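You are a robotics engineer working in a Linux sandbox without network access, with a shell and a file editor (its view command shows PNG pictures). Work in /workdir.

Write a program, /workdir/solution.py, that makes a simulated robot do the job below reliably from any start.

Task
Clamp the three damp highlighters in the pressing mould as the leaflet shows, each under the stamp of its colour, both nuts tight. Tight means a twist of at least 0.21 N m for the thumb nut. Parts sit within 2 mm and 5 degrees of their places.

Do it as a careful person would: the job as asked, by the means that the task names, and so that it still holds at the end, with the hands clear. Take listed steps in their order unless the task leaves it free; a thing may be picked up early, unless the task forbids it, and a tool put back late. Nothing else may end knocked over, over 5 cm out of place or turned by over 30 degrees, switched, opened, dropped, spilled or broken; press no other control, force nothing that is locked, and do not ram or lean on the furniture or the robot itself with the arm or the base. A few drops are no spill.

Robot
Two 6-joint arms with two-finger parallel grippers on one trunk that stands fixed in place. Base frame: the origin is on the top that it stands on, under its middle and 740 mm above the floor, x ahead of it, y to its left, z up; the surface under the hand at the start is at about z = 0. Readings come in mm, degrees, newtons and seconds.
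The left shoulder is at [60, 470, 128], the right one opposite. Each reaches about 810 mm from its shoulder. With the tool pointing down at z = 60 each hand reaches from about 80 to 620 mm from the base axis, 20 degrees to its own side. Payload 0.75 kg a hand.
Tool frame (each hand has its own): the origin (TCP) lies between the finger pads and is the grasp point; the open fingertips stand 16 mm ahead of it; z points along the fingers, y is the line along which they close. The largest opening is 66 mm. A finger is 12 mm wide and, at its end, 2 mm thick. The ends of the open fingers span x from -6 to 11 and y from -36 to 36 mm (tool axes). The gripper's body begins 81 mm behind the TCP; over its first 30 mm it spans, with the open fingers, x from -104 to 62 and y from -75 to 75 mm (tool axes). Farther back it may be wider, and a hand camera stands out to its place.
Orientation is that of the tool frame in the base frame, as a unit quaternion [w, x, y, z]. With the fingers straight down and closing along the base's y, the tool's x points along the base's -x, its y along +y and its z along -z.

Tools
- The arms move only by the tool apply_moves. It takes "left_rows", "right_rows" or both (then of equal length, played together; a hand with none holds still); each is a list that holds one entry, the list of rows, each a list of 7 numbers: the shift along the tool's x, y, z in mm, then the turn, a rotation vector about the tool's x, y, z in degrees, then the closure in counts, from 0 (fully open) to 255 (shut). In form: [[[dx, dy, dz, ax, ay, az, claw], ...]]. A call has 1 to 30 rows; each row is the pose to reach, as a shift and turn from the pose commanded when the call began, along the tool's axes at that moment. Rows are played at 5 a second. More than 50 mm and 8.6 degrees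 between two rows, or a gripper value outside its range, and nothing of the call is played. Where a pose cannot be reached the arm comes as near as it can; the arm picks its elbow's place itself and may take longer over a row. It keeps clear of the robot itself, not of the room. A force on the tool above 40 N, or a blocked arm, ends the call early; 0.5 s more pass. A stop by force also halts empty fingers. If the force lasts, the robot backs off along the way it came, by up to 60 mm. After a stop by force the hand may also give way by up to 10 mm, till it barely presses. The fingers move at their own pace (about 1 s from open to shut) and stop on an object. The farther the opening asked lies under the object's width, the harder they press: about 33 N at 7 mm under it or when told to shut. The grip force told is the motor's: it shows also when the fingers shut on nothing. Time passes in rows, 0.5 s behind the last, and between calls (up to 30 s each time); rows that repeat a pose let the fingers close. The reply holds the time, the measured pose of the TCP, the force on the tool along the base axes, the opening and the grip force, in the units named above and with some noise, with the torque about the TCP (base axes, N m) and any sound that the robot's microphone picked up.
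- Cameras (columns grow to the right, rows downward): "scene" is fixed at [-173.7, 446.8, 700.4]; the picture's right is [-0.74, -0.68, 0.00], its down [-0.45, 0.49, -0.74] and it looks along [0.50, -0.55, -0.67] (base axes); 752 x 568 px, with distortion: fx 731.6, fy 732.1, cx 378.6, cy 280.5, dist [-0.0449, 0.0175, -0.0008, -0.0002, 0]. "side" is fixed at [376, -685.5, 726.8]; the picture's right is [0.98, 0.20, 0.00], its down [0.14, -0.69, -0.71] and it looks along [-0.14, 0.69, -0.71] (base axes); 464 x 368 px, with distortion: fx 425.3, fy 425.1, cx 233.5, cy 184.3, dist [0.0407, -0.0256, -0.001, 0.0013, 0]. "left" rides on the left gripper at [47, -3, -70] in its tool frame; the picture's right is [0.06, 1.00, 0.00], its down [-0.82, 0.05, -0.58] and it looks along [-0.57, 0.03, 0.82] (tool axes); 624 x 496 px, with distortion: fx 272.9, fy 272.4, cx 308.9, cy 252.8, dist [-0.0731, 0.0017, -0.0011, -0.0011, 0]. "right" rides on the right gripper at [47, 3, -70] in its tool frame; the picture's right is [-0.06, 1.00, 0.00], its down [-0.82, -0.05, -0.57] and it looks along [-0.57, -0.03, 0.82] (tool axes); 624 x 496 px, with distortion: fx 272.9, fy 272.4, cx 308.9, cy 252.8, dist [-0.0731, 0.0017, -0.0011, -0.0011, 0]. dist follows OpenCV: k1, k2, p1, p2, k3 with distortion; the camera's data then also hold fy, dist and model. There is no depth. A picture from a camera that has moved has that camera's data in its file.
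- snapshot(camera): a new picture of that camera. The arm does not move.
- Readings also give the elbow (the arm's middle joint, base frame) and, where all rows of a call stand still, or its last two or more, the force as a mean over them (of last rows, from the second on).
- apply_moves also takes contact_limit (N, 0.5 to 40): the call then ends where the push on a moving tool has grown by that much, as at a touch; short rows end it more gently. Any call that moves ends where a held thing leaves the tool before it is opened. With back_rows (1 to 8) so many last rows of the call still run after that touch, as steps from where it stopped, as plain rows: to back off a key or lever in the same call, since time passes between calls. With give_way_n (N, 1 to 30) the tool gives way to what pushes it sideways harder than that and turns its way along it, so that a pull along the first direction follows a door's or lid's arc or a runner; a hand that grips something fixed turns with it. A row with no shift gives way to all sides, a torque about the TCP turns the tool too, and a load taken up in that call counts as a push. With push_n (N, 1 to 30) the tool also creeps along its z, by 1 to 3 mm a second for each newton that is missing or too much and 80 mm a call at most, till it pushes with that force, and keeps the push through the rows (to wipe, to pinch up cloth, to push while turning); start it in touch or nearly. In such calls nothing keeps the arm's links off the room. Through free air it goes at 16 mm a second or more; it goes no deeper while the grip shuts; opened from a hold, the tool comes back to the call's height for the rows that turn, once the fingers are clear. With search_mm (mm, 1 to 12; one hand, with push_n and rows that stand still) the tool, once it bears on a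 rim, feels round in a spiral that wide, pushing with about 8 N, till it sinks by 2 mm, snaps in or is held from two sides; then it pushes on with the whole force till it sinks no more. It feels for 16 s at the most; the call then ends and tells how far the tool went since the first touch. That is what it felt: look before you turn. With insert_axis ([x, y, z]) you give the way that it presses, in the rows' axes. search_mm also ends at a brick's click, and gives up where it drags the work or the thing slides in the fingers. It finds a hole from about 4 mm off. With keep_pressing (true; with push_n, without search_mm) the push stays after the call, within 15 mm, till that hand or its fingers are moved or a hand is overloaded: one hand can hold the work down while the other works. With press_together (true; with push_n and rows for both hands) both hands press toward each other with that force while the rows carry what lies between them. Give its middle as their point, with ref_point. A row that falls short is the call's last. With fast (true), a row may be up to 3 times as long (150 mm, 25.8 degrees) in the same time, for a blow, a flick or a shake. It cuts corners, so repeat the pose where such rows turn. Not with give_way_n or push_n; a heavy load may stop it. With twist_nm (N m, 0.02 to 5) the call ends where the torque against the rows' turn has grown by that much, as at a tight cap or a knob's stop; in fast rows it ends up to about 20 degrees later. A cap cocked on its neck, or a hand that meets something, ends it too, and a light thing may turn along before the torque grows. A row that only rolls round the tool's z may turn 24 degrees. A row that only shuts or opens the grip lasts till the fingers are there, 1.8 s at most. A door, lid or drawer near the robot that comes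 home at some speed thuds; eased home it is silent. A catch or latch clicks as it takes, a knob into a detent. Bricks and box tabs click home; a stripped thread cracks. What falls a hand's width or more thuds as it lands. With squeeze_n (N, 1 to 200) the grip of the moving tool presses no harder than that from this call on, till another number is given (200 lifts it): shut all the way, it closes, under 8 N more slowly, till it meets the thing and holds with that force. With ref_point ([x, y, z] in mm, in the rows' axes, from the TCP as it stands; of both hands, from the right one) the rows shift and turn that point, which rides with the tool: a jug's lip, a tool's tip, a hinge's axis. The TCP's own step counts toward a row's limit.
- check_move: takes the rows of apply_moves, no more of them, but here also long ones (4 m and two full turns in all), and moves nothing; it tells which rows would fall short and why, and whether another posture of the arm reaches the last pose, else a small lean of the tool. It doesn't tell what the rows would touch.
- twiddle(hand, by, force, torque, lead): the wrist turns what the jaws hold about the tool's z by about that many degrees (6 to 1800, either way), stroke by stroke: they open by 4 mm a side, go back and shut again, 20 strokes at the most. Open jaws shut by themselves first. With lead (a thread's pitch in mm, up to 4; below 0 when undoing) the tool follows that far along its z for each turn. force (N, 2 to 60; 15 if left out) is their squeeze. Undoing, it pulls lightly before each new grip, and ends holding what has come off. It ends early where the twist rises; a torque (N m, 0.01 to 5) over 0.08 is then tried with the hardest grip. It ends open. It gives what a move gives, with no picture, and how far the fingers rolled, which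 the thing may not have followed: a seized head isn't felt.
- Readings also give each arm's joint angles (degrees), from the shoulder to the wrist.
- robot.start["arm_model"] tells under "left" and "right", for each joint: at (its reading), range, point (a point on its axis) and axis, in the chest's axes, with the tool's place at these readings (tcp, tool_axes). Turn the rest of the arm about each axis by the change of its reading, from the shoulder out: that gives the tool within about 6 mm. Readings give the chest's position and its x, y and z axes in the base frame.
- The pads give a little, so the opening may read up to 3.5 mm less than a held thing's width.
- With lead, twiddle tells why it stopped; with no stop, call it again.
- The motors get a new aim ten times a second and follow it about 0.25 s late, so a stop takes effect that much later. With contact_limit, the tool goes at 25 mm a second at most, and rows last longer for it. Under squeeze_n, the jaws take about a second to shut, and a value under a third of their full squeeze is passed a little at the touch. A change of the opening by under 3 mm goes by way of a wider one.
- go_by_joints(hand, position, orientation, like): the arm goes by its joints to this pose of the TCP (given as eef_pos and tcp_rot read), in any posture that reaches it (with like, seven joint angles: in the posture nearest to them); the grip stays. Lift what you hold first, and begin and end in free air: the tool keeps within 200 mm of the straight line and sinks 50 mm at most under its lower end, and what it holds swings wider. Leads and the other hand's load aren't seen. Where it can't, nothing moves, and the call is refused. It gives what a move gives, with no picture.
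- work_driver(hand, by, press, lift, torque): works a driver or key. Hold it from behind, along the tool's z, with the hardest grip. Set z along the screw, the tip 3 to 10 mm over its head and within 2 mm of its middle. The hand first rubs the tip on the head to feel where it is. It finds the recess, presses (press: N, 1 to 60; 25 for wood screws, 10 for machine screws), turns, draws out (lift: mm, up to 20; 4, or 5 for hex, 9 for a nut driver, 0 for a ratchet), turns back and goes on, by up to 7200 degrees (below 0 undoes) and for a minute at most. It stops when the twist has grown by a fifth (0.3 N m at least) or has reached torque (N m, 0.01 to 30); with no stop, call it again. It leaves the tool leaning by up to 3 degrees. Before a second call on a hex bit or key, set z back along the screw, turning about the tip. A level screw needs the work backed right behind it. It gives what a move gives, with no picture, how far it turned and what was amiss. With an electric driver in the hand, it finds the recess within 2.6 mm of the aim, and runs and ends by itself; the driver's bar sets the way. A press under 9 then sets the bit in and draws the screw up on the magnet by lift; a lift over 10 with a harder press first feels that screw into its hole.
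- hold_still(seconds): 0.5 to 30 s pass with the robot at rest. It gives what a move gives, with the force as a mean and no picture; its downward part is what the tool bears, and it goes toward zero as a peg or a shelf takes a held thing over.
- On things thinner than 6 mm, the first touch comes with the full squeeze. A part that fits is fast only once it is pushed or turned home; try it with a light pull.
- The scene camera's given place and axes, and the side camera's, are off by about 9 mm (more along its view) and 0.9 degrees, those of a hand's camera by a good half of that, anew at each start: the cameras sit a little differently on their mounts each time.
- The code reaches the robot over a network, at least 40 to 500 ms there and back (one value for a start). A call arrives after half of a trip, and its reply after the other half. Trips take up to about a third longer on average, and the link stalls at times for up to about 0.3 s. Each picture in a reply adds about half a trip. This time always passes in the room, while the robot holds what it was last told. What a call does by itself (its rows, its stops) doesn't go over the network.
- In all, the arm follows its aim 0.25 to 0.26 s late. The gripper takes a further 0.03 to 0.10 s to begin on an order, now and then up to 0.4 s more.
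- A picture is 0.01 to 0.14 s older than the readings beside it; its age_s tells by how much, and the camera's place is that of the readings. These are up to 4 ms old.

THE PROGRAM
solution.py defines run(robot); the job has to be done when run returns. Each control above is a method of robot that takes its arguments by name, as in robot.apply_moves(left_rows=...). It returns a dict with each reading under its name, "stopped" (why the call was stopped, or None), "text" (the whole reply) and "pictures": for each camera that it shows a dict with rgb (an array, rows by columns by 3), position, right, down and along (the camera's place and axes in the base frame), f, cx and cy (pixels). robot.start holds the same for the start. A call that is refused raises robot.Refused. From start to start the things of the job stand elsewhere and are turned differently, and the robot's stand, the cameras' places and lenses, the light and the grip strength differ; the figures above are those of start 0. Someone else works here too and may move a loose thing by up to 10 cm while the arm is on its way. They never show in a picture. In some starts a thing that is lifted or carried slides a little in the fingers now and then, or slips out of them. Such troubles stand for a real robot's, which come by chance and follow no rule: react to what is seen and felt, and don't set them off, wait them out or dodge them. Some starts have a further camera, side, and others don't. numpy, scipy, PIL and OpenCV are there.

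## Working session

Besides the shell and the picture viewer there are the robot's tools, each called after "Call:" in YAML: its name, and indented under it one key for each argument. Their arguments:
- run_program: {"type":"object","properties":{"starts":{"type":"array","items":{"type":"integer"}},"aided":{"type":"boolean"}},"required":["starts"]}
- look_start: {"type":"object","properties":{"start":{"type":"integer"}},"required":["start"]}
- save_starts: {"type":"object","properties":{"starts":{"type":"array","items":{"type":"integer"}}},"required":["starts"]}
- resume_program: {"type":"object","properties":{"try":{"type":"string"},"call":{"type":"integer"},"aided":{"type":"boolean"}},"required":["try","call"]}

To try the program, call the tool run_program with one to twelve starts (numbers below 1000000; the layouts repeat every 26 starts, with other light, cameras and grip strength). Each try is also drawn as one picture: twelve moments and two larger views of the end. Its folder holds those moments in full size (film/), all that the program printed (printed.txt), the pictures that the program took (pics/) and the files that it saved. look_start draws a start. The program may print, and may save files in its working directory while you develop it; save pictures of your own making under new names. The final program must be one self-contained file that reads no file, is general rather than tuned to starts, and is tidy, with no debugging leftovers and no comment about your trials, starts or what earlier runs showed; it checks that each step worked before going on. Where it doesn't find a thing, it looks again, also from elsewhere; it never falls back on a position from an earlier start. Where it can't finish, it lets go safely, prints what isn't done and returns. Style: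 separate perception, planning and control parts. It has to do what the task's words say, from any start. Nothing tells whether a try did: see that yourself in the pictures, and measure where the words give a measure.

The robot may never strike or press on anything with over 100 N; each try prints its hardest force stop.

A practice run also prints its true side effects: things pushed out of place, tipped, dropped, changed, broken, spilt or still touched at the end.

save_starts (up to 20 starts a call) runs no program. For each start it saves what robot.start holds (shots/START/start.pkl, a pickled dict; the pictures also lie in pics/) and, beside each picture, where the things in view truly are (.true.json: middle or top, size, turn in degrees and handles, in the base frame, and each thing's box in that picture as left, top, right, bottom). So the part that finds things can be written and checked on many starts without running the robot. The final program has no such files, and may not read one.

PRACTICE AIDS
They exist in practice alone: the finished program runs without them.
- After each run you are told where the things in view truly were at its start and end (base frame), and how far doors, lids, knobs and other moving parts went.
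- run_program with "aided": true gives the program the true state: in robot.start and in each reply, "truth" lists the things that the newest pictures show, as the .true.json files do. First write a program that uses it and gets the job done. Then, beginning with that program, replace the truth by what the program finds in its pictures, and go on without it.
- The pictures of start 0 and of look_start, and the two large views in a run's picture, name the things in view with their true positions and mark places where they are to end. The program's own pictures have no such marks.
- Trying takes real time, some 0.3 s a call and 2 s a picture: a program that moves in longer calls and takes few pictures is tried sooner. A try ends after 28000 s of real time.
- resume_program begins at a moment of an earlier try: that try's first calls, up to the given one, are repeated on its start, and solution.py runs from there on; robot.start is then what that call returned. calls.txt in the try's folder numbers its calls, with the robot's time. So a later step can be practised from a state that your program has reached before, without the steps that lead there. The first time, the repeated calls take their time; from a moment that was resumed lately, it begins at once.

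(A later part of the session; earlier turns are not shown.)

```bash
cd /workdir; cat src/d_scene.py; cat dev/hooks.py; cat dev/tr.sh dev/lg.py dev/lib.py dev/n3.py dev/sub.py
```

```text
# --------------------------------------------------------------------------------------
# Perception: the scene
# --------------------------------------------------------------------------------------

HANDS = ("left", "right")
WORKSPACE = (20, 640, -500, 400)
FIRM = 0.01


class Scene:
    """Where the things are, and how the arms and their cameras err."""

    def __init__(self, start):
        self.eyes = {hand: Eye(start, hand) for hand in HANDS}
        self.board = Thing("board", board_shape())
        self.mould = Thing("mould base", mould_shape())
        self.leaflet = Thing("leaflet", leaflet_shape())
        self.pans = {colour: Thing(colour + " pan", pan_shape(colour)) for colour in POCKETS}
        self.plate = Thing("guide plate", plate_shape())
        self.stamps = {colour: Thing(colour + " stamp", stamp_shape(colour)) for colour in POCKETS}
        self.bar = Thing("clamp bar", bar_shape())
        self.nuts = [Thing(name, nut_shape()) for name in ("first nut", "second nut")]
        self.parts = [*self.pans.values(), self.plate, *self.stamps.values(), self.bar, *self.nuts]
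        self.fixtures = [Thing("post", post_shape(), np.eye(4))] + [
            Thing("arm's foot", foot_shape(), pose((*eye.kinematics.shoulder[:2], 0)))
            for eye in self.eyes.values()]
        self.pedestals = []
        self.board.spread = np.array([30, 30, FIRM, FIRM, FIRM, 5])
        self.mould.spread = np.array([10, 10, 0.3, 0.05, 0.05, 3])
        self.estimate = Estimate([self.board, self.mould] + [
            item for eye in self.eyes.values() for item in (eye.error, eye.mount)])

    def known(self, hand=None):
        """The things whose place is known, with what this hand holds."""
        return [thing for thing in [self.mould, self.leaflet] + self.parts
                if thing.pose is not None and thing.holder in (None, hand)]

    def in_mould(self, thing):
        return inverse(self.mould.pose) @ thing.pose

    def ground(self, points):
        """The height of the table or board under points."""
        if self.board.pose is None:
            return np.zeros(points.shape[:-1])
        local = (points[..., :2] - self.board.pose[:2, 3]) @ self.board.pose[:2, :2]
        return BOARD_TOP * (self.board.shape.footprint.distance(local) < 0)

    def surface(self, points, ignored):
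        """The height of what lies right under points."""
        result = self.ground(points)
        for thing in self.known():
            if thing is not ignored:
                area, _, high = thing.shape.solids[0]
                inside = area.distance(transform(inverse(thing.pose), points)) < 0
                result = np.maximum(result, inside * (thing.pose[2, 3] + high))
        return result

    def sightings(self, pictures, things, reach, fingers=False):
        result = []
        for picture in pictures:
            picture.refresh()
            for thing in things + (picture.fingers if fingers and picture.opening > 60 else []):
                others = [other for other in self.known(picture.eye.hand) if other is not thing]
                result.append(sight(picture, thing, others, reach))
        return result

    def fit_landmarks(self, pictures, things, reaches, fingers=False):
        return self.estimate.fit(lambda reach: self.sightings(pictures, things, reach, fingers),
                                 reaches, [picture.slack for picture in pictures])

    def calibrate(self, pictures):
        """Finds board and mould in some overviews, and with them each arm's errors."""
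        prior = self.estimate.covariance
        self.fit_landmarks(pictures, [], (40, 25, 15, 8, 4), fingers=True)
        found = next(Plan(pictures, WORKSPACE, self.ground, 8).candidates(self.board.shape), None)
        if not found:
            return False
        self.board.pose = found[1]
        self.fit_landmarks(pictures, [self.board], (40, 25, 14, 8, 4, 3))
        self.balance(pictures)
        window = self.window(self.board.pose, 200)
        if not any(self.find(self.mould, Plan([picture], window, self.ground, 2.5))
                   for picture in pictures):
            return False
        self.mould.pose = level_pose(*self.mould.pose[:2, 3], BOARD_TOP, yaw_of(self.mould.pose))
        self.estimate.covariance = prior
        self.fit_landmarks(pictures, [self.board, self.mould], (10, 6, 4, 3, 2), fingers=True)
        return support(self.sightings(pictures, [self.mould], 2))[0] > 0.7

    def balance(self, pictures):
        """Takes the board's colour in each camera as its grey."""
        grid = np.stack(np.meshgrid(np.arange(-270, 271, 10), np.arange(-130, 131, 10), [BOARD_TOP]), -1)
        points = transform(self.board.pose, grid[:, :, 0])
        for eye in self.eyes.values():
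            own, colours = [picture for picture in pictures if picture.eye is eye], []
            for picture in own:
                pixels, shown = picture.project(points)
                colours.append(picture.colours(pixels)[shown & ~picture.behind_fingers(points, 3.0)])
            eye.grey = eye.grey * np.median(np.vstack(colours), axis=0)

    def survey(self, pictures):
        """Searches the whole table for the things that are not known yet."""
        for things, cell in (([self.leaflet, self.plate, self.bar], 4),
                             ([*self.pans.values(), *self.stamps.values(), *self.nuts], 2)):
            plan = Plan(pictures, WORKSPACE, self.ground, cell)
            for thing in things:
                if thing.pose is None and self.find(thing, plan):
                    self.note_pedestal(thing)

    def note_pedestal(self, thing):
        if thing in self.pans.values() and thing.pose[2, 3] > BOARD_TOP + 4:
            self.pedestals.append(Thing("pedestal", pedestal_shape(),
                                        level_pose(*thing.pose[:2, 3], BOARD_TOP)))

    def register(self, picture):
        """Corrects the arm's errors, and follows the mould, which stands loose on the board."""
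        before, landmarks = self.mould.pose, [self.board, self.mould]
        self.estimate.loosen(self.mould, (0.4, 0.4, 0, 0, 0, 0.15))
        self.fit_landmarks([picture], landmarks, (8, 4, 2.5, 2))
        share, count = support(self.sightings([picture], [self.mould], 2))
        if count > 40 and share < 0.5 and self.find_mould([picture]):
            self.estimate.loosen(self.mould, (3, 3, 0, 0, 0, 1))
            self.fit_landmarks([picture], landmarks, (8, 4, 2.5, 2))
        for part in self.parts:
            if part.seated:
                part.pose = self.mould.pose @ inverse(before) @ part.pose

    def find_mould(self, pictures):
        """Searches the board for the mould's labels; without a clear find nothing changes."""
        plan = Plan(pictures, self.window(self.board.pose, 260), self.ground, 2.5)
        for _, frame in itertools.islice(plan.candidates(self.mould.shape), 2):
            before, self.mould.pose = self.mould.pose, frame
            if self.refine(self.mould, pictures, (8, 8, 0.3, 0.05, 0.05, 5), 9) > 0.7:
                return True
            self.mould.pose = before
        return False

    @staticmethod
    def window(frame, radius):
        x, y = frame[:2, 3]
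        return x - radius, x + radius, y - radius, y + radius

    def backing(self, thing, pictures):
        """How well pictures bear out a thing's pose, from 0 to 1."""
        share, count = support(self.sightings(pictures, [thing], 2))
        return share * min(count / 25, 1)

    def refine(self, thing, pictures, spread, error):
        """Fits one thing that is at most about so far off; returns the backing of the result."""
        pixels = max(error * picture.focal[0] / distance(picture.camera, thing.place(picture))
                     for picture in pictures)
        reaches = [reach for reach in (pixels, 0.7 * pixels, 0.4 * pixels) if reach > FINE]
        thing.spread = np.array(spread, float)
        Estimate([thing]).fit(lambda reach: self.sightings(pictures, [thing], reach),
                              reaches + [5, 4, 2.5, 2])
        return self.backing(thing, pictures)

    def best_fit(self, thing, pictures, guesses):
        """Fits from (pose, spread) guesses, likeliest first; a later one must be clearly better."""
        best = (-1.0, None)
        for thing.pose, spread in guesses:
            share = self.refine(thing, pictures, spread, 5)
            if share > best[0] + 0.12:
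                best = share, thing.pose
            if best[0] > 0.85:
                break
        thing.pose = best[1]
        return best[0]

    def on_edge(self, thing):
        """Whether it lies across the board's edge, where it may be tipped."""
        outline = thing.shape.footprint.outline(5.0)[0]
        points = transform(inverse(self.board.pose) @ thing.pose, np.c_[outline, 0 * outline[:, 0]])
        away = self.board.shape.footprint.distance(points)
        return away.min() < 1 and away.max() > -1

    def relocate(self, thing, pictures):
        """Fits a thing that is roughly known to close pictures; mostly it lies flat."""
        guesses = [(thing.pose, (5, 5, 4, 10, 10, 4))]
        if not self.on_edge(thing):
            x, y, z = thing.pose[:3, 3]
            floor, yaw = self.ground(thing.pose[:3, 3]), yaw_of(thing.pose)
            guesses.insert(0, (level_pose(x, y, floor, yaw), (5, 5, 0.6, 0.5, 0.5, 4))
                           if abs(z - floor) < 4 else (level_pose(x, y, z, yaw), (5, 5, 4, 1, 1, 4)))
        return self.best_fit(thing, pictures, guesses)

    def relocate_held(self, thing, picture, firm):
        """Fits a held part, which may have slid or swung between the pads."""
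        held, pad = thing.pose, pose(FINGERTIP - (0, 0, 4))
        guesses = [(held, (1.5, 0.5, 0.4, 0.15, 0.15, 0.3) if firm else (2, 0.5, 1.0, 1.5, 3, 1.5))]
        for across, down, swing in ((0, 4, 0), (0, 10, 0), (-7, 2, 0), (7, 2, 0), (0, 0, -12),
                                    (0, 0, 12), (0, 16, 0), (0, 4, -28), (0, 4, 28)):
            guesses.append((pad @ pose((across, 0, down), (0, swing, 0)) @ inverse(pad) @ held,
                            (4, 0.5, 4, 1.5, 8, 1.5)))
        return self.best_fit(thing, [picture], guesses)

    def taken(self, thing, points, raised):
        """Where a thing cannot lie: on its twin, or on the ground where something else is."""
        result = np.zeros(points.shape[:-1], bool)
        for other in self.known() + self.fixtures:
            twin = thing in self.nuts and other in self.nuts
            if other is not thing and (twin or not raised):
                local = (points - other.pose[:2, 3]) @ other.pose[:2, :2]
                result |= other.shape.solids[0][0].distance(local) < 5
        return result

    def find(self, thing, plan, raised=False):
        """Searches a plan for a thing; where it is not found, its place becomes unknown."""
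        thing.pose, best = None, (0.0, None)
        found = plan.candidates(thing.shape, self.taken(thing, plan.grid, raised))
        for score, frame in itertools.islice(found, 6):
            if best[0] > score + 0.9:
                break
            thing.pose = frame
            top = transform(frame, [(0, 0, thing.shape.height / 2)])
            pictures = [picture for picture in plan.pictures if picture.project(top)[1][0]]
            share = self.refine(thing, pictures or plan.pictures, (8, 8, 5, 6, 6, 5), 9)
            if share > 0.6 + 0.1 * raised and score + share > max(best[0], 1.1):
                best = score + share, thing.pose
        thing.pose = best[1]
        return thing.pose is not None

    def find_near(self, thing, pictures, place):
        """Searches round a place: on the ground first, then on top of other things."""
        window, cell = self.window(place, 150), 2 if len(thing.shape.yaws) == 1 else 4
        for rise in (0, 12, 24, 45, 72):
            plan = Plan(pictures, window, lambda points: self.ground(points) + rise, cell)
            if self.find(thing, plan, rise > 0):
                return True
        return False

# ---- development hooks (not part of the final program) ----
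import pickle as _pk, time as _tm, traceback as _tb
np.set_printoptions(suppress=True,precision=1,linewidth=220)
cv2.setNumThreads(1)
_D={'truth':{},'job':None,'n':0,'out':[], 'save':True}
def say(*a):
    j=_D['job']; line=f"[{_D['n']} {j.link.reply['time_s'] if j else 0:.0f}s] "+' '.join(f'{x:.2f}' if isinstance(x,(float,np.floating)) else str(x) for x in a)
    _D['out'].append(line)
    if _D.get('echo'): print(line)
class _Spy:
    def __init__(s,robot): s.r=robot; s.start=robot.start; s.Refused=robot.Refused; s.log=[]
    def __getattr__(s,name):
        def f(**kw):
            _D['n']+=1
            j=_D['job']; now=j.link.reply.get('time_s',0) if j else 0; t0=_D.setdefault('t0',now)
            if now-t0>_D.get('tmax',1300) or len(s.log)>1200: raise RuntimeError('DEV GUARD')
            try: r=getattr(s.r,name)(**kw)
            except s.r.Refused as e:
                s.log.append((name,kw,('refused',str(e)))); say('REFUSED',name,e); raise
            c={k:v for k,v in r.items() if k!='pictures'}
            c['pictures']={k:{**p,'rgb':cv2.imencode('.png',p['rgb'])[1]} for k,p in r.get('pictures',{}).items()} if _D['save'] else {}
            s.log.append((name,kw,c))
            if r.get('truth'): _D['truth']=r['truth']
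            extra=(r['text'].split('time_s')[0]+' '.join(r['text'].split('chest axes')[-1].split('\n')[1:])).strip() if name!='snapshot' else ''
            if r.get('stopped') or (extra and extra not in _D.setdefault('seen',set())) or name not in('apply_moves','snapshot'):
                say('reply',name,r.get('stopped'),'|',extra[:400]); _D.setdefault('seen',set()).add(extra)
            return r
        return f
def _wrap(cls,name,after):
    if not hasattr(cls,name): return
    old=getattr(cls,name)
    def new(self,*a,**k):
        r=old(self,*a,**k); after(self,r,*a,**k); return r
    setattr(cls,name,new)
def _p(P): return 'None' if P is None else f"{P[:3,3]} yaw {yaw_of(P):.1f} tilt {P[:2,2]/RAD}"
def _true(t):
    nm=t.name.replace('first ','').replace('second ','')
    L=[x for x in _D['truth'] if nm in x['name'] and 'centre' in x]
    if not L or t.pose is None: return ''
    P=_D['job'].hands[t.holder].tool()@t.pose if t.holder else t.pose
    c=transform(P,(0,0,t.shape.height/2)); x=min(L,key=lambda x:np.linalg.norm(np.array(x['centre'])-c))
    return f"| est-true {c-x['centre']} ttilt {x.get('tilt')} tz {x.get('foot_top_z')}"
def _shot(t,pic,tag):
    if _D.get('draw'): _D['draw'](t,pic,tag)
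def _held(t): return pose(turn=DOWN)@t.pose
def _inm(t):
    s=_D['job'].scene
    return '' if t.pose is None else f"in mould {(inverse(s.mould.pose)@t.pose)[:3,3]}"
def _tm_rel(t):
    nm=t.name.replace('first ','').replace('second ','')
    M=[x for x in _D['truth'] if 'mould base' in x['name']]; L=[x for x in _D['truth'] if nm in x['name'] and 'centre' in x]
    if not M or not L: return ''
    x=min(L,key=lambda x:np.linalg.norm(np.array(x['centre'])-M[0]['centre'])); return f"| true rel {np.array(x['centre'])-M[0]['centre']} tilt {x.get('tilt')}"
_wrap(Scene,'find',lambda s,r,t,plan,*a,**k:say('find',t.name,a,_p(t.pose),_true(t)))
_wrap(Scene,'find_mould',lambda s,r,*a,**k:say('FIND MOULD',r,_p(s.mould.pose)))
_wrap(Scene,'relocate',lambda s,r,t,pics,*a,**k:say(' reloc',t.name,r,_p(t.pose),_true(t)))
_wrap(Scene,'relocate_held',lambda s,r,t,pic,*a,**k:say(' held',t.name,r,_p(_held(t)),'w',pic.opening,_true(t)))
_wrap(Scene,'calibrate',lambda s,r,*a:say('calib',r,_p(s.mould.pose)))
_wrap(Planner,'next_move',lambda s,r,step,*a,**k:say('choose',step.part.name,r[0],'lean',round(tilt_of(r[1]@pose(turn=DOWN))),'spot',None if r[2] is None else r[2][:2,3]))
_wrap(Hand,'held_offsets',lambda s,r,step:say(' PROBE',step.part.name,'beside',r[0],'over entry',r[1]-step.entry,'F',s.reading('contact_force')))
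_wrap(Hand,'turn_nut',lambda s,r,nut,*a,**k:say(' turn',_inm(nut),'j6',s.wrist_roll(),'Mz',s.reading('moment')[2],'F',s.reading('contact_force')))
_wrap(Job,'is_seated',lambda s,r,step,*a,**k:say(' SEATED',step.part.name,r,None if step.part.pose is None else (np.round(step.offsets(inverse(s.scene.mould.pose)@step.part.pose),2).tolist(),_inm(step.part),round(tilt_of(step.part.pose),1)),_tm_rel(step.part)))
_wrap(Job,'start_nut',lambda s,r,hand,step,*a,**k:say(' NUT DOWN',_inm(step.part),_true(step.part)))
_wrap(Arm,'follow',lambda s,r,goals,*a,**k:_D.get('moves') and say('   move',s.hand,len(goals),goals[-1][:3,3],'err',difference(s.tool(),goals[-1]),'F',s.link.reply[s.hand+'_contact_force']))
_wrap(Arm,'nudge',lambda s,r,goal,point,sinking,*a,**k:_D.get('moves') and say('   nudge',s.hand,sinking,'err',transform(s.tool(),point)-transform(goal,point),difference(s.tool(),goal)[3:],'F',s.link.reply[s.hand+'_contact_force']))
_wrap(Arm,'settle',lambda s,r,goal,point,tol,band,*a,**k:(r[0]>tol or abs(r[1])>band) and say('  UNSETTLED',np.array(r),tol,band))
_wrap(Hand,'gauge_nut',lambda s,r,nut:say(' GAUGE',_inm(nut),_true(nut),_tm_rel(nut)))
_osb=Setback.__init__
def _nsb(self,*a): _osb(self,*a); say('SETBACK',*a)
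Setback.__init__=_nsb
_oi=Job.__init__
def _ni(self,robot): _oi(self,robot); _D['job']=self
Job.__init__=_ni
def _state(j):
    s=j.scene
    return dict(n=_D['n'],start=_D['start'],seated=[t.name for t in s.parts if t.seated],things={t.name:t.pose for t in [s.board,s.mould,s.leaflet]+s.parts},ped=[p.pose for p in s.pedestals],cov=s.estimate.covariance,
        eyes={h:(e.error.values,e.mount.pose,e.grey) for h,e in s.eyes.items()},arms={h:(a.command,a.side,a.friction.learnt,a.claw) for h,a in j.hands.items()})
def _restore(j,d):
    s=j.scene
    for t in [s.board,s.mould,s.leaflet]+s.parts: t.pose=d['things'][t.name]; t.seated=t.name in d.get('seated',())
    s.pedestals=[Thing('pedestal',pedestal_shape(),p) for p in d['ped']]; s.estimate.covariance=d['cov']
    for h,e in s.eyes.items(): e.error.values,e.mount.pose,e.grey=d['eyes'][h]
    for h,a in j.hands.items():
        c,a.side,l,a.claw=d['arms'][h]
        if isinstance(l,dict): a.command,a.friction.learnt,a.guessed=c,l,False
        else: K=a.kinematics; a.command=K.solve(K.forward(a.command)@inverse(K.forward(a.joints()))@K.forward(c),c)
_oin=Job.install
def _nin(self,step,*a,**k):
    _D.setdefault('ck',{}).setdefault(self.steps.index(step),_pk.loads(_pk.dumps(_state(self)))); say('=== STEP',self.steps.index(step),step.part.name,'cpu',_tm.process_time())
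    return _oin(self,step,*a,**k)
Job.install=_nin
_ot=Job.tighten
def _nt(self,*a,**k):
    _D.setdefault('ck',{}).setdefault(10,_pk.loads(_pk.dumps(_state(self)))); say('=== STEP 10 tighten cpu',_tm.process_time())
    return _ot(self,*a,**k)
Job.tighten=_nt
def resumed(robot,path,k):
    d=_pk.load(open(path,'rb'))[k]; now=robot.start; robot.start=d['start']; _D['start']=d['start']; _D['n']=d['n']
    j=Job(robot); _restore(j,d); j.link.reply=now if 'left_eef_pos' in now else j.link.call('hold_still',seconds=0.5); return j
_run=run
def run(robot):
    spy=_Spy(robot); t0=_tm.process_time(); _D['moves']=True
    _D['start']={**robot.start,'pictures':{h:p for h,p in robot.start['pictures'].items() if h in HANDS}}
    try: _run(spy)
    except Exception: say(_tb.format_exc()); print(_tb.format_exc()[-400:])
    finally:
        say('cpu',_tm.process_time()-t0)
        if _D['save']:
            open('trace.txt','w').write('\n'.join(_D['out'])+'\n'); _pk.dump((robot.start,spy.log),open('log.pkl','wb')); _pk.dump(_D.get('ck'),open('ck.pkl','wb'))
#!/bin/bash
# tr.sh run from to [grep-pattern] : compact trace
awk -v a=$2 -v b=$3 '{n=substr($1,2)+0} n>=a && n<=b' /workdir/runs/$1/trace.txt | grep -E "${4:-.}" | sed -E 's/ +/ /g; s/^\[([0-9]+) [0-9]+s\]/\1/; s/\[ /[/g; s/ \]/]/g; s/np.float64//g; s/est-true/e-t/; s/guide |clamp |first |second //' | cut -c1-${W:-150}
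exec(open('/workdir/dev/lib.py').read())
_C={}
def load(run):
    if run not in _C:
        _C.clear(); st,log=pickle.load(open(f'/workdir/runs/{run}/log.pkl','rb')); _C[run]=st,log,pickle.load(open(f'/workdir/runs/{run}/ck.pkl','rb'))
    return _C[run]
def rgb_of(run,n):
    r=load(run)[1][n-1][2]; h,p=list(r['pictures'].items())[0]; return cv2.imdecode(p['rgb'],1)
def scene_at(run,n):
    st,log,ck=load(run); d=max([c for c in ck.values() if c['n']<=n] or [ck[0]],key=lambda c:c['n']); s=Scene(st)
    for t in [s.board,s.mould,s.leaflet]+s.parts: t.pose=None if d['things'][t.name] is None else d['things'][t.name].copy()
    s.estimate.covariance=d['cov'].copy()
    for h,e in s.eyes.items(): e.error.values,e.mount.pose,e.grey=[x.copy() for x in d['eyes'][h]]
    return s
def pic_at(run,n,s=None,reg=True):
    st,log,ck=load(run); s=s or scene_at(run,n); name,kw,r=log[n-1]; assert name=='snapshot',name
    h=kw['camera']; p=dict(r['pictures'][h]); p['rgb']=cv2.imdecode(p['rgb'],1)
    prev=next(l[2] for l in log[n-2::-1] if l[0]!='snapshot' and isinstance(l[2],dict))
    pic=Picture(s.eyes[h],p,prev)
    if reg: s.register(pic); pic.refresh()
    return s,pic,r.get('truth')
def crop(im,c,r,sc):
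    x,y=int(c[0]),int(c[1]); im=cv2.copyMakeBorder(im,r,r,r,r,cv2.BORDER_CONSTANT); return cv2.resize(im[y:y+2*r,x:x+2*r],None,fx=sc,fy=sc,interpolation=cv2.INTER_CUBIC)
def label(im,t):
    im=np.ascontiguousarray(im); cv2.putText(im,str(t),(4,14),0,0.5,(255,255,0),1,cv2.LINE_AA); return im
import glob,pickle,time,sys,json,os
for _f in sorted(glob.glob('/workdir/src/*.py')): exec(compile(open(_f).read(),_f,'exec'))
from PIL import Image
np.set_printoptions(suppress=True,precision=2,linewidth=220)
def overlay(pic,things,others=(),sc=1.0,reach=3,gamma=True):
    im=np.clip(pic.rgb/pic.eye.grey*95,0,255).astype(np.uint8)
    im=cv2.resize(im,None,fx=sc,fy=sc,interpolation=cv2.INTER_CUBIC)
    for t in things:
        if t.pose is None: continue
        s=sight(pic,t,[o for o in others if o is not t and o.pose is not None],reach)
        for u,e in zip(pic.project(s.points)[0],s.errors):
            cv2.circle(im,tuple(np.round(((u+.5)*sc-.5)*16).astype(int)),14,(0,255,0) if abs(e)<1.2 else (255,255,0) if np.isfinite(e) else (255,0,0),-1,cv2.LINE_AA,4)
    return im
def sheet(ims,cols,name='t1'):
    h=max(i.shape[0] for i in ims); w=max(i.shape[1] for i in ims)
    W=np.zeros((h*((len(ims)+cols-1)//cols),w*cols,3),np.uint8)
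    for j,i in enumerate(ims): W[j//cols*h:j//cols*h+i.shape[0],j%cols*w:j%cols*w+i.shape[1]]=i
    Image.fromarray(W).save(f'/workdir/pics/{name}.png')
SURV=(1,2,6,13,15,21,23,24)
def survey(S):
    d=pickle.load(open(f'/workdir/runs/007_start{S}/survey.pkl','rb')); st=d['start']
    eyes={h:Eye(st,h) for h in('left','right')}
    pics=[Picture(eyes[h],st['pictures'][h],st) for h in('right','left')]+[Picture(eyes[l['hand']],l['pic'],l['read']) for l in d['log']]
    return st,eyes,pics

def _run(robot):
    _D['save']=False; j=Job(robot); np.set_printoptions(precision=2); P=np.array([0,0,19.]); rng=np.random.default_rng(2)
    for h,sg in (('left',1),('right',-1)):
        a=j.hands[h]; o=j.hands['right' if sg>0 else 'left']; o.move([tool_pose(*PARKED[o.hand])],32); R={m:[] for m in 'ABCD'}
        for k in range(12):
            mode='ABCD'[k%4]; g=tool_pose(rng.uniform(290,350),sg*rng.uniform(0,70),130,rng.uniform(-60,60))
            a.move([shifted(g,*rng.uniform(-40,40,2)*(1,.3),25),shifted(g,z=14)],32,0.2); a.move([g],5,0.2)
            for i in range(7):
                if mode=='A': a.follow([g],0.15)
                if mode=='B': a.nudge([g],P,abs(a.miss(g,P)[1])>1,0.15)
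                if mode=='C':
                    q=a.joints(); t=a.joints_for(g,q); a.drive([t],0.15,np.flatnonzero(np.abs(t-q)<(.08,.25,.25,.1,.15,.2)))
                if mode=='D': a.follow([shifted(g,z=4),shifted(g,z=4),shifted(g,z=2),g],0.15)
                R[mode].append(a.miss(g,P))
        for m,r in R.items():
            r=np.array(r); print(h,m,'beside pct',np.percentile(r[:,0],[25,50,90]),'dz mean sd',r[:,1].mean().round(2),r[:,1].std().round(2),'min',r[:,1].min().round(1),'ok',((r[:,0]<.6)&(abs(r[:,1])<1)).mean().round(2))
def sub(path, *pairs):
    path='/workdir/'+path; s=open(path).read()
    for a,b in pairs:
        assert s.count(a)==1,(path,a,s.count(a))
        s=s.replace(a,b)
    open(path,'w').write(s)
def span(path,a,b,new):
    path='/workdir/'+path; s=open(path).read(); assert s.count(a)==1,(a,s.count(a)); i=s.index(a); j=s.index(b,i+1) if b else len(s)
    open(path,'w').write(s[:i]+new+s[j:])
```

```bash
cd /workdir; cat src/c_vision.py
```

```text
# --------------------------------------------------------------------------------------
# Perception: pictures, edges and fitting
# --------------------------------------------------------------------------------------


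FINE = 4.5   # pixels; from farther off edges are sought by colour class, not by contrast


class Frame:
    """A pose that is estimated, with how far off it may be."""

    def __init__(self, frame, spread=(1, 1, 1, 1, 1, 1)):
        self.pose, self.spread = frame, np.array(spread, float)

    def adjust(self, change):
        if self.pose is not None:
            self.pose = nudged(self.pose, change)


class Thing(Frame):
    """Its pose is in the base frame, or in the tool frame of its holder."""

    def __init__(self, name, shape, frame=None, holder=None):
        super().__init__(frame)
        self.name, self.shape, self.holder, self.seated = name, shape, holder, False

    def place(self, picture):
        return picture.tool() @ self.pose if self.holder else self.pose


class ArmError:
    """How the true tool pose differs from the one read: joint zeros, sag and the foot's place."""

    def __init__(self, kinematics):
        self.kinematics = kinematics
        self.spread = np.array([2, 2.5, 2.5, 2.5, 2.5, 2.5, 0.5, 0.5, 1.5, 1.5, 1.5])
        self.values = np.zeros(11)

    def adjust(self, change):
        self.values = self.values + change

    def joint_map(self, joints):
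        tool, points, _ = self.kinematics.chain(joints)
        levers = np.linalg.norm(tool[:2, 3] - points[1:3, :2], axis=1) / 400
        return np.c_[np.eye(6), np.eye(6)[:, 1:3] * (levers - 1)]

    def corrected(self, read, joints):
        """The true tool pose, and how it changes with this error's values."""
        mapping = self.joint_map(joints)
        true, jacobian = self.kinematics.jacobian(joints + mapping @ self.values[:8])
        tool = pose(self.values[8:]) @ true @ inverse(self.kinematics.forward(joints)) @ read
        return tool, np.c_[jacobian @ mapping, np.eye(6)[:, :3]]


class Eye:
    """A hand's camera with all that is estimated about it and about its arm."""

    def __init__(self, start, hand):
        shot = start["pictures"][hand]
        self.hand, self.kinematics = hand, Kinematics(start, hand)
        self.error = ArmError(self.kinematics)
        axes = np.array([shot["right"], shot["down"], shot["along"]], float).T
        camera = pose(shot["position"], rotation(rotation_vector(axes)))
        self.mount = Frame(inverse(read_pose(start, hand)) @ camera, (5, 5, 5, 2, 2, 2))
        self.grey = self.commonest_grey(shot["rgb"])

    @staticmethod
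    def commonest_grey(rgb):
        colours = rgb[:len(rgb) * 2 // 5:3, ::3].reshape(-1, 3).astype(float)
        plain = colours[(np.hypot(*hue(colours)) < 0.16) & (colours.max(1) > 20)]
        return np.median(plain if len(plain) else colours, axis=0)


def read_pose(reply, hand):
    return quaternion_pose(reply[hand + "_eef_pos"], reply[hand + "_tcp_rot"])


def read_joints(reply, hand, kinematics):
    return np.array(reply[hand + "_joint angles"], float)[kinematics.used]


class Picture:
    """A hand camera's picture with the readings that belong to it."""

    def __init__(self, eye, shot, reply):
        self.eye, self.rgb = eye, np.ascontiguousarray(shot["rgb"], np.uint8)
        self.focal = np.array([shot["f"], shot.get("fy", shot["f"])], float)
        self.centre = np.array([shot["cx"], shot["cy"]], float)
        self.distortion = np.array(shot.get("dist", np.zeros(5)), float)
        self.read = read_pose(reply, eye.hand)
        self.joints = read_joints(reply, eye.hand, eye.kinematics)
        self.opening = reply[eye.hand + "_gripper_width"]
        self.slack = Frame(np.eye(4), (0.5, 0.5, 0.5, 0.12, 0.12, 0.12))
        self.fingers = [Thing("finger", finger_shape(side), pose((0, side * self.opening / 2, 0)),
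                              eye.hand) for side in (-1, 1)]
        self.refresh()

    def refresh(self):
        """Takes over the newest estimates."""
        tool, self.arm_jacobian = self.eye.error.corrected(self.read, self.joints)
        self.true_tool = nudged(tool, difference(self.slack.pose, np.eye(4)))
        self.camera = self.true_tool @ self.eye.mount.pose

    def tool(self):
        return self.true_tool

    def project(self, points):
        """The pixels of points in the base frame, and which of them lie in the picture."""
        local = (points - self.camera[:3, 3]) @ self.camera[:3, :3]
        depth = np.maximum(local[..., 2], 1e-3)
        x, y = local[..., 0] / depth, local[..., 1] / depth
        square = np.minimum(x * x + y * y, 4.0)
        k1, k2, p1, p2, k3 = self.distortion
        gain = 1 + square * (k1 + square * (k2 + square * k3))
        pixels = np.stack([x * gain + 2 * p1 * x * y + p2 * (square + 2 * x * x),
                           y * gain + 2 * p2 * x * y + p1 * (square + 2 * y * y)], -1)
        pixels = pixels * self.focal + self.centre
        limit = np.array(self.rgb.shape[1::-1]) - 4
        return pixels, (square < 3.2) & (pixels > 3).all(-1) & (pixels < limit).all(-1)

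    def colours(self, pixels):
        """The colours at a 2D array of pixels, as multiples of the board's grey."""
        sampled = cv2.remap(self.rgb, np.float32(pixels), None, cv2.INTER_LINEAR,
                            borderMode=cv2.BORDER_REPLICATE)
        return sampled / np.float32(self.eye.grey)

    def behind_fingers(self, points, margin):
        """Which points lie within so many pixels of a finger's outline, or inside it."""
        def flat(local):
            return local[..., :2] / np.maximum(local[..., 2:], 1e-3) * self.focal

        seen, result = flat(transform(inverse(self.camera), points)), False
        for side in (-1, 1):
            corners = FINGER_HULL * (1, side, 1) + (0, side * self.opening / 2, 0)
            corners = flat(transform(inverse(self.eye.mount.pose), corners))
            hull = cv2.convexHull(np.float32(corners))[:, 0]
            normals = unit(np.roll(hull, -1, 0) - hull)[:, ::-1] * (1, -1)
            result = result | (seen @ normals.T < (hull * normals).sum(1) + margin).all(-1)
        return result

    def hidden(self, points, thing, others):
        """Which points of a thing have a finger, another thing or itself in front of them."""
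        result = self.behind_fingers(points, 3.0)
        for other in others + [thing]:
            margin = -1.2 if other is thing else 1.5
            to_local = inverse(other.place(self))
            eye, local = transform(to_local, self.camera[:3, 3]), transform(to_local, points)
            for area, low, high in other.shape.solids:
                below = np.flatnonzero((local[:, 2] < high - 1) & ~result)
                if len(below) and eye[2] > high:
                    start = np.maximum(local[below, 2:], low)
                    levels = start + (high - start) * np.linspace(0, 1, 2 + int(high - low) // 5)
                    share = (levels - local[below, 2:]) / (eye[2] - local[below, 2:])
                    passed = local[below, None] + share[..., None] * (eye - local[below, None])
                    result[below] = area.distance(passed).min(1) < margin
        return result


@dataclass
class Sighting:
    """A thing's edge points in one picture, and how far each lies from the edge that was seen."""
    picture: Picture
    thing: Thing
    points: np.ndarray
    gradients: np.ndarray
    errors: np.ndarray
    telling: np.ndarray

    def jacobians(self):
        """How the errors change with each of the estimates."""
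        def about(frame):
            return np.c_[self.gradients, np.cross(self.points - frame[:3, 3], self.gradients) * RAD]

        picture, tool = self.picture, self.picture.tool()
        tool_axes = np.kron(np.eye(2), tool[:3, :3])
        result = {picture.eye.mount: -about(picture.camera) @ tool_axes}
        if self.thing.holder:
            result[self.thing] = about(self.thing.place(picture)) @ tool_axes
        else:
            result[self.thing] = about(self.thing.pose)
            result[picture.slack] = -about(tool)
            result[picture.eye.error] = -about(tool) @ picture.arm_jacobian
        return result


def edge_offsets(picture, pixels, normals, material, reach):
    """How far along each normal the edge is seen; infinite where there is none."""
    coarse = reach > FINE
    step = max(0.4, reach / 25)
    offsets = step * np.arange(-int(reach / step) - 8, int(reach / step) + 9)
    line = pixels[:, None] + offsets[:, None] * normals[:, None]
    across = (normals[:, ::-1] * (0.8, -0.8))[:, None]
    colours = picture.colours(np.concatenate([line - across, line, line + across]))
    colours = colours.reshape(3, len(pixels), -1, 3).mean(0)
    blur = max(0.9 / step, 2.0)

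    def slope(values, order=1):
        return ndimage.gaussian_filter1d(values, blur, axis=1, order=order) / step ** order

    if coarse:
        strength = -slope(material.likeness(colours))
    elif material.profile == "any colour":
        strength = np.linalg.norm(slope(colours * material.contrast), axis=-1)
    elif material.profile == "line":
        strength = 2 * np.abs(slope(colours @ np.array(material.contrast), 2))
    else:
        strength = -slope(colours @ np.array(material.contrast))
        strength = np.abs(strength) if material.profile == "any step" else strength
    before, middle, after = strength[:, :-2], strength[:, 1:-1], strength[:, 2:]
    peaks = (middle > before) & (middle >= after) & (np.abs(offsets[1:-1]) <= reach)
    peaks &= middle > (0.13 / (blur * step) if coarse else 0.025)
    best = (peaks * middle * np.exp(-(offsets[1:-1] / reach) ** 2)).argmax(1)
    rows = np.arange(len(best)), best
    bend = np.minimum(before[rows] - 2 * middle[rows] + after[rows], -1e-9)
    found = offsets[best + 1] + step * (before[rows] - after[rows]) / (2 * bend)
    return np.where(peaks[rows], found, np.inf)


def sight(picture, thing, others, reach):
    """Looks for a thing's edges within so many pixels of where its pose puts them."""
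    place, eye = thing.place(picture), picture.camera[:3, 3]
    edges = [edge for edge in thing.shape.edges
             if (edge.material.likeness if reach > FINE else edge.material.contrast)]
    points = transform(place, np.vstack([edge.points for edge in edges]))
    tangents = np.vstack([edge.tangents for edge in edges]) @ place[:3, :3].T
    outward = np.vstack([edge.outward for edge in edges]) @ place[:3, :3].T
    owner = np.repeat(np.arange(len(edges)), [len(edge.points) for edge in edges])
    sides = np.array([edge.side for edge in edges])[owner]
    facing = (unit(eye - points) * outward).sum(1)
    pixels, shown = picture.project(points)
    shown &= np.where(sides == "far", facing < 0, np.where(sides == "near", facing > 0, True))
    if thing not in picture.fingers:
        shown[shown] = ~picture.hidden(points[shown], thing, others)
    points, tangents, outward, owner, pixels = (
        array[shown] for array in (points, tangents, outward, owner, pixels))
    sideways = unit(np.cross(tangents, points - eye))
    sideways *= np.sign((sideways * outward).sum(1))[:, None]
    normals = unit(picture.project(points + 0.1 * tangents)[0] - pixels)[:, ::-1] * (1, -1)
    scale = ((picture.project(points + 0.1 * sideways)[0] - pixels) * normals).sum(1) / 0.1
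    normals *= np.sign(scale)[:, None]
    offsets = np.full(len(points), np.inf)
    for material in {edge.material for edge in edges}:
        chosen = np.array([edge.material is material for edge in edges])[owner]
        if chosen.any():
            offsets[chosen] = edge_offsets(picture, pixels[chosen], normals[chosen], material, reach)
    telling = np.array([edge.material.likeness is not None for edge in edges])[owner]
    return Sighting(picture, thing, points, sideways * np.abs(scale)[:, None], -offsets, telling)


class Estimate:
    """A Gaussian belief about some unknowns, which sightings improve."""

    def __init__(self, unknowns):
        self.unknowns = list(unknowns)
        self.covariance = np.diag(np.concatenate([item.spread for item in unknowns]) ** 2)

    def columns(self, passing=()):
        unknowns = self.unknowns + list(passing)
        ends = np.cumsum([len(item.spread) for item in unknowns])
        return {item: slice(end - len(item.spread), end) for item, end in zip(unknowns, ends)}

    def loosen(self, unknown, spread):
        span = self.columns()[unknown]
        self.covariance[span, span] += np.diag(np.square(spread))

    def fit(self, look, reaches, passing=()):
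        """Fits to look(reach) at shrinking reaches; passing unknowns are forgotten afterwards.

        Returns by how many standard deviations the result departs from the belief before."""
        columns, kept = self.columns(passing), len(self.covariance)
        prior = np.linalg.inv(block_diag(self.covariance, *[np.diag(item.spread ** 2)
                                                            for item in passing]))
        total, information = np.zeros(len(prior)), prior
        for reach in reaches:
            rows, errors = [np.zeros((0, len(prior)))], [np.zeros(0)]
            for sighting in look(reach):
                seen = np.isfinite(sighting.errors)
                rows.append(np.zeros((seen.sum(), len(prior))))
                errors.append(sighting.errors[seen])
                for item, jacobian in sighting.jacobians().items():
                    if item in columns:
                        rows[-1][:, columns[item]] = jacobian[seen]
            rows, errors, step = np.vstack(rows), np.concatenate(errors), np.zeros(len(prior))
            for scale in np.maximum(reach * np.array([0.8, 0.5, 0.3, 0.2, 0.15]), 0.45):
                weights = (1 + ((errors + rows @ step) / scale) ** 2 / 2) ** -2 / (1.5 * scale) ** 2
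                information = prior + rows.T @ (rows * weights[:, None])
                step = -np.linalg.solve(information, prior @ total + rows.T @ (weights * errors))
            total += step
            for item, span in columns.items():
                item.adjust(step[span])
        self.covariance = np.linalg.inv(information)[:kept, :kept]
        return float(np.sqrt(total @ prior @ total))


def support(sightings):
    """The share of the telling edge points that lie on a seen edge, and their number."""
    errors = np.concatenate([sighting.errors[sighting.telling] for sighting in sightings])
    return float((np.abs(errors) < 1.2).sum() / max(len(errors), 1)), len(errors)


class Plan:
    """What some pictures show of a window on the table, drawn as seen from above."""

    def __init__(self, pictures, window, ground, cell):
        xs, ys = np.arange(window[0], window[1], cell), np.arange(window[2], window[3], cell)
        self.grid = np.stack(np.meshgrid(xs, ys, indexing="ij"), -1)
        self.pictures, self.cell, self.floor = pictures, cell, ground(self.grid)
        self.level, self.views = None, []

    def layer(self, material, z):
        """How much each cell looks like the material at that height, from -0.4 to 0.6."""
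        if z != self.level:
            self.level, self.views = z, []
            points = np.dstack([self.grid, self.floor + z])
            for picture in self.pictures:
                pixels, shown = picture.project(points)
                shown[shown] = ~picture.behind_fingers(points[shown], 3.0)
                weights = unit(picture.camera[:3, 3] - points[shown])[:, 2] ** 3
                self.views.append((shown, weights, picture.colours(pixels)[shown]))
        total, weight = np.zeros(self.floor.shape), np.full(self.floor.shape, 0.01)
        for shown, weights, colours in self.views:
            total[shown] += weights * (material.likeness(colours) - 0.4)
            weight[shown] += weights
        return np.float32(total / weight)

    def candidates(self, shape, taken=False):
        """Level poses of a shape with their scores, best first; taken cells are left out."""
        keys = sorted({(patch.material, patch.z) for patch in shape.patches}, key=lambda k: k[1])
        layers = {key: self.layer(*key) for key in keys}
        span = int((np.hypot(shape.footprint.half_x, shape.footprint.half_y) + 36) / self.cell)
        steps = np.arange(-span, span + 1) * self.cell
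        offsets = np.stack(np.meshgrid(steps, steps, indexing="ij"), -1)
        best, best_yaw = np.full(self.floor.shape, -9.0), np.zeros(self.floor.shape)
        for yaw in shape.yaws:
            local, kernels = offsets @ rotation((0, 0, yaw))[:2, :2], dict.fromkeys(keys, 0.0)
            for patch in shape.patches:
                away = patch.area.distance(local)
                inside = (away > patch.band[0]) & (away <= patch.band[1])
                kernels[patch.material, patch.z] += inside * patch.weight / max(inside.sum(), 1)
            score = sum(cv2.filter2D(layers[key], -1, np.float32(kernels[key]),
                                     borderType=cv2.BORDER_CONSTANT) for key in keys)
            best_yaw[score > best] = yaw
            best = np.maximum(best, score)
        best[taken] = -9
        while best.max() > 0.15:
            index = np.unravel_index(best.argmax(), best.shape)
            yield best[index], level_pose(*self.grid[index], self.floor[index], best_yaw[index])
            best[np.linalg.norm(self.grid - self.grid[index], axis=-1) < 20] = -9
```

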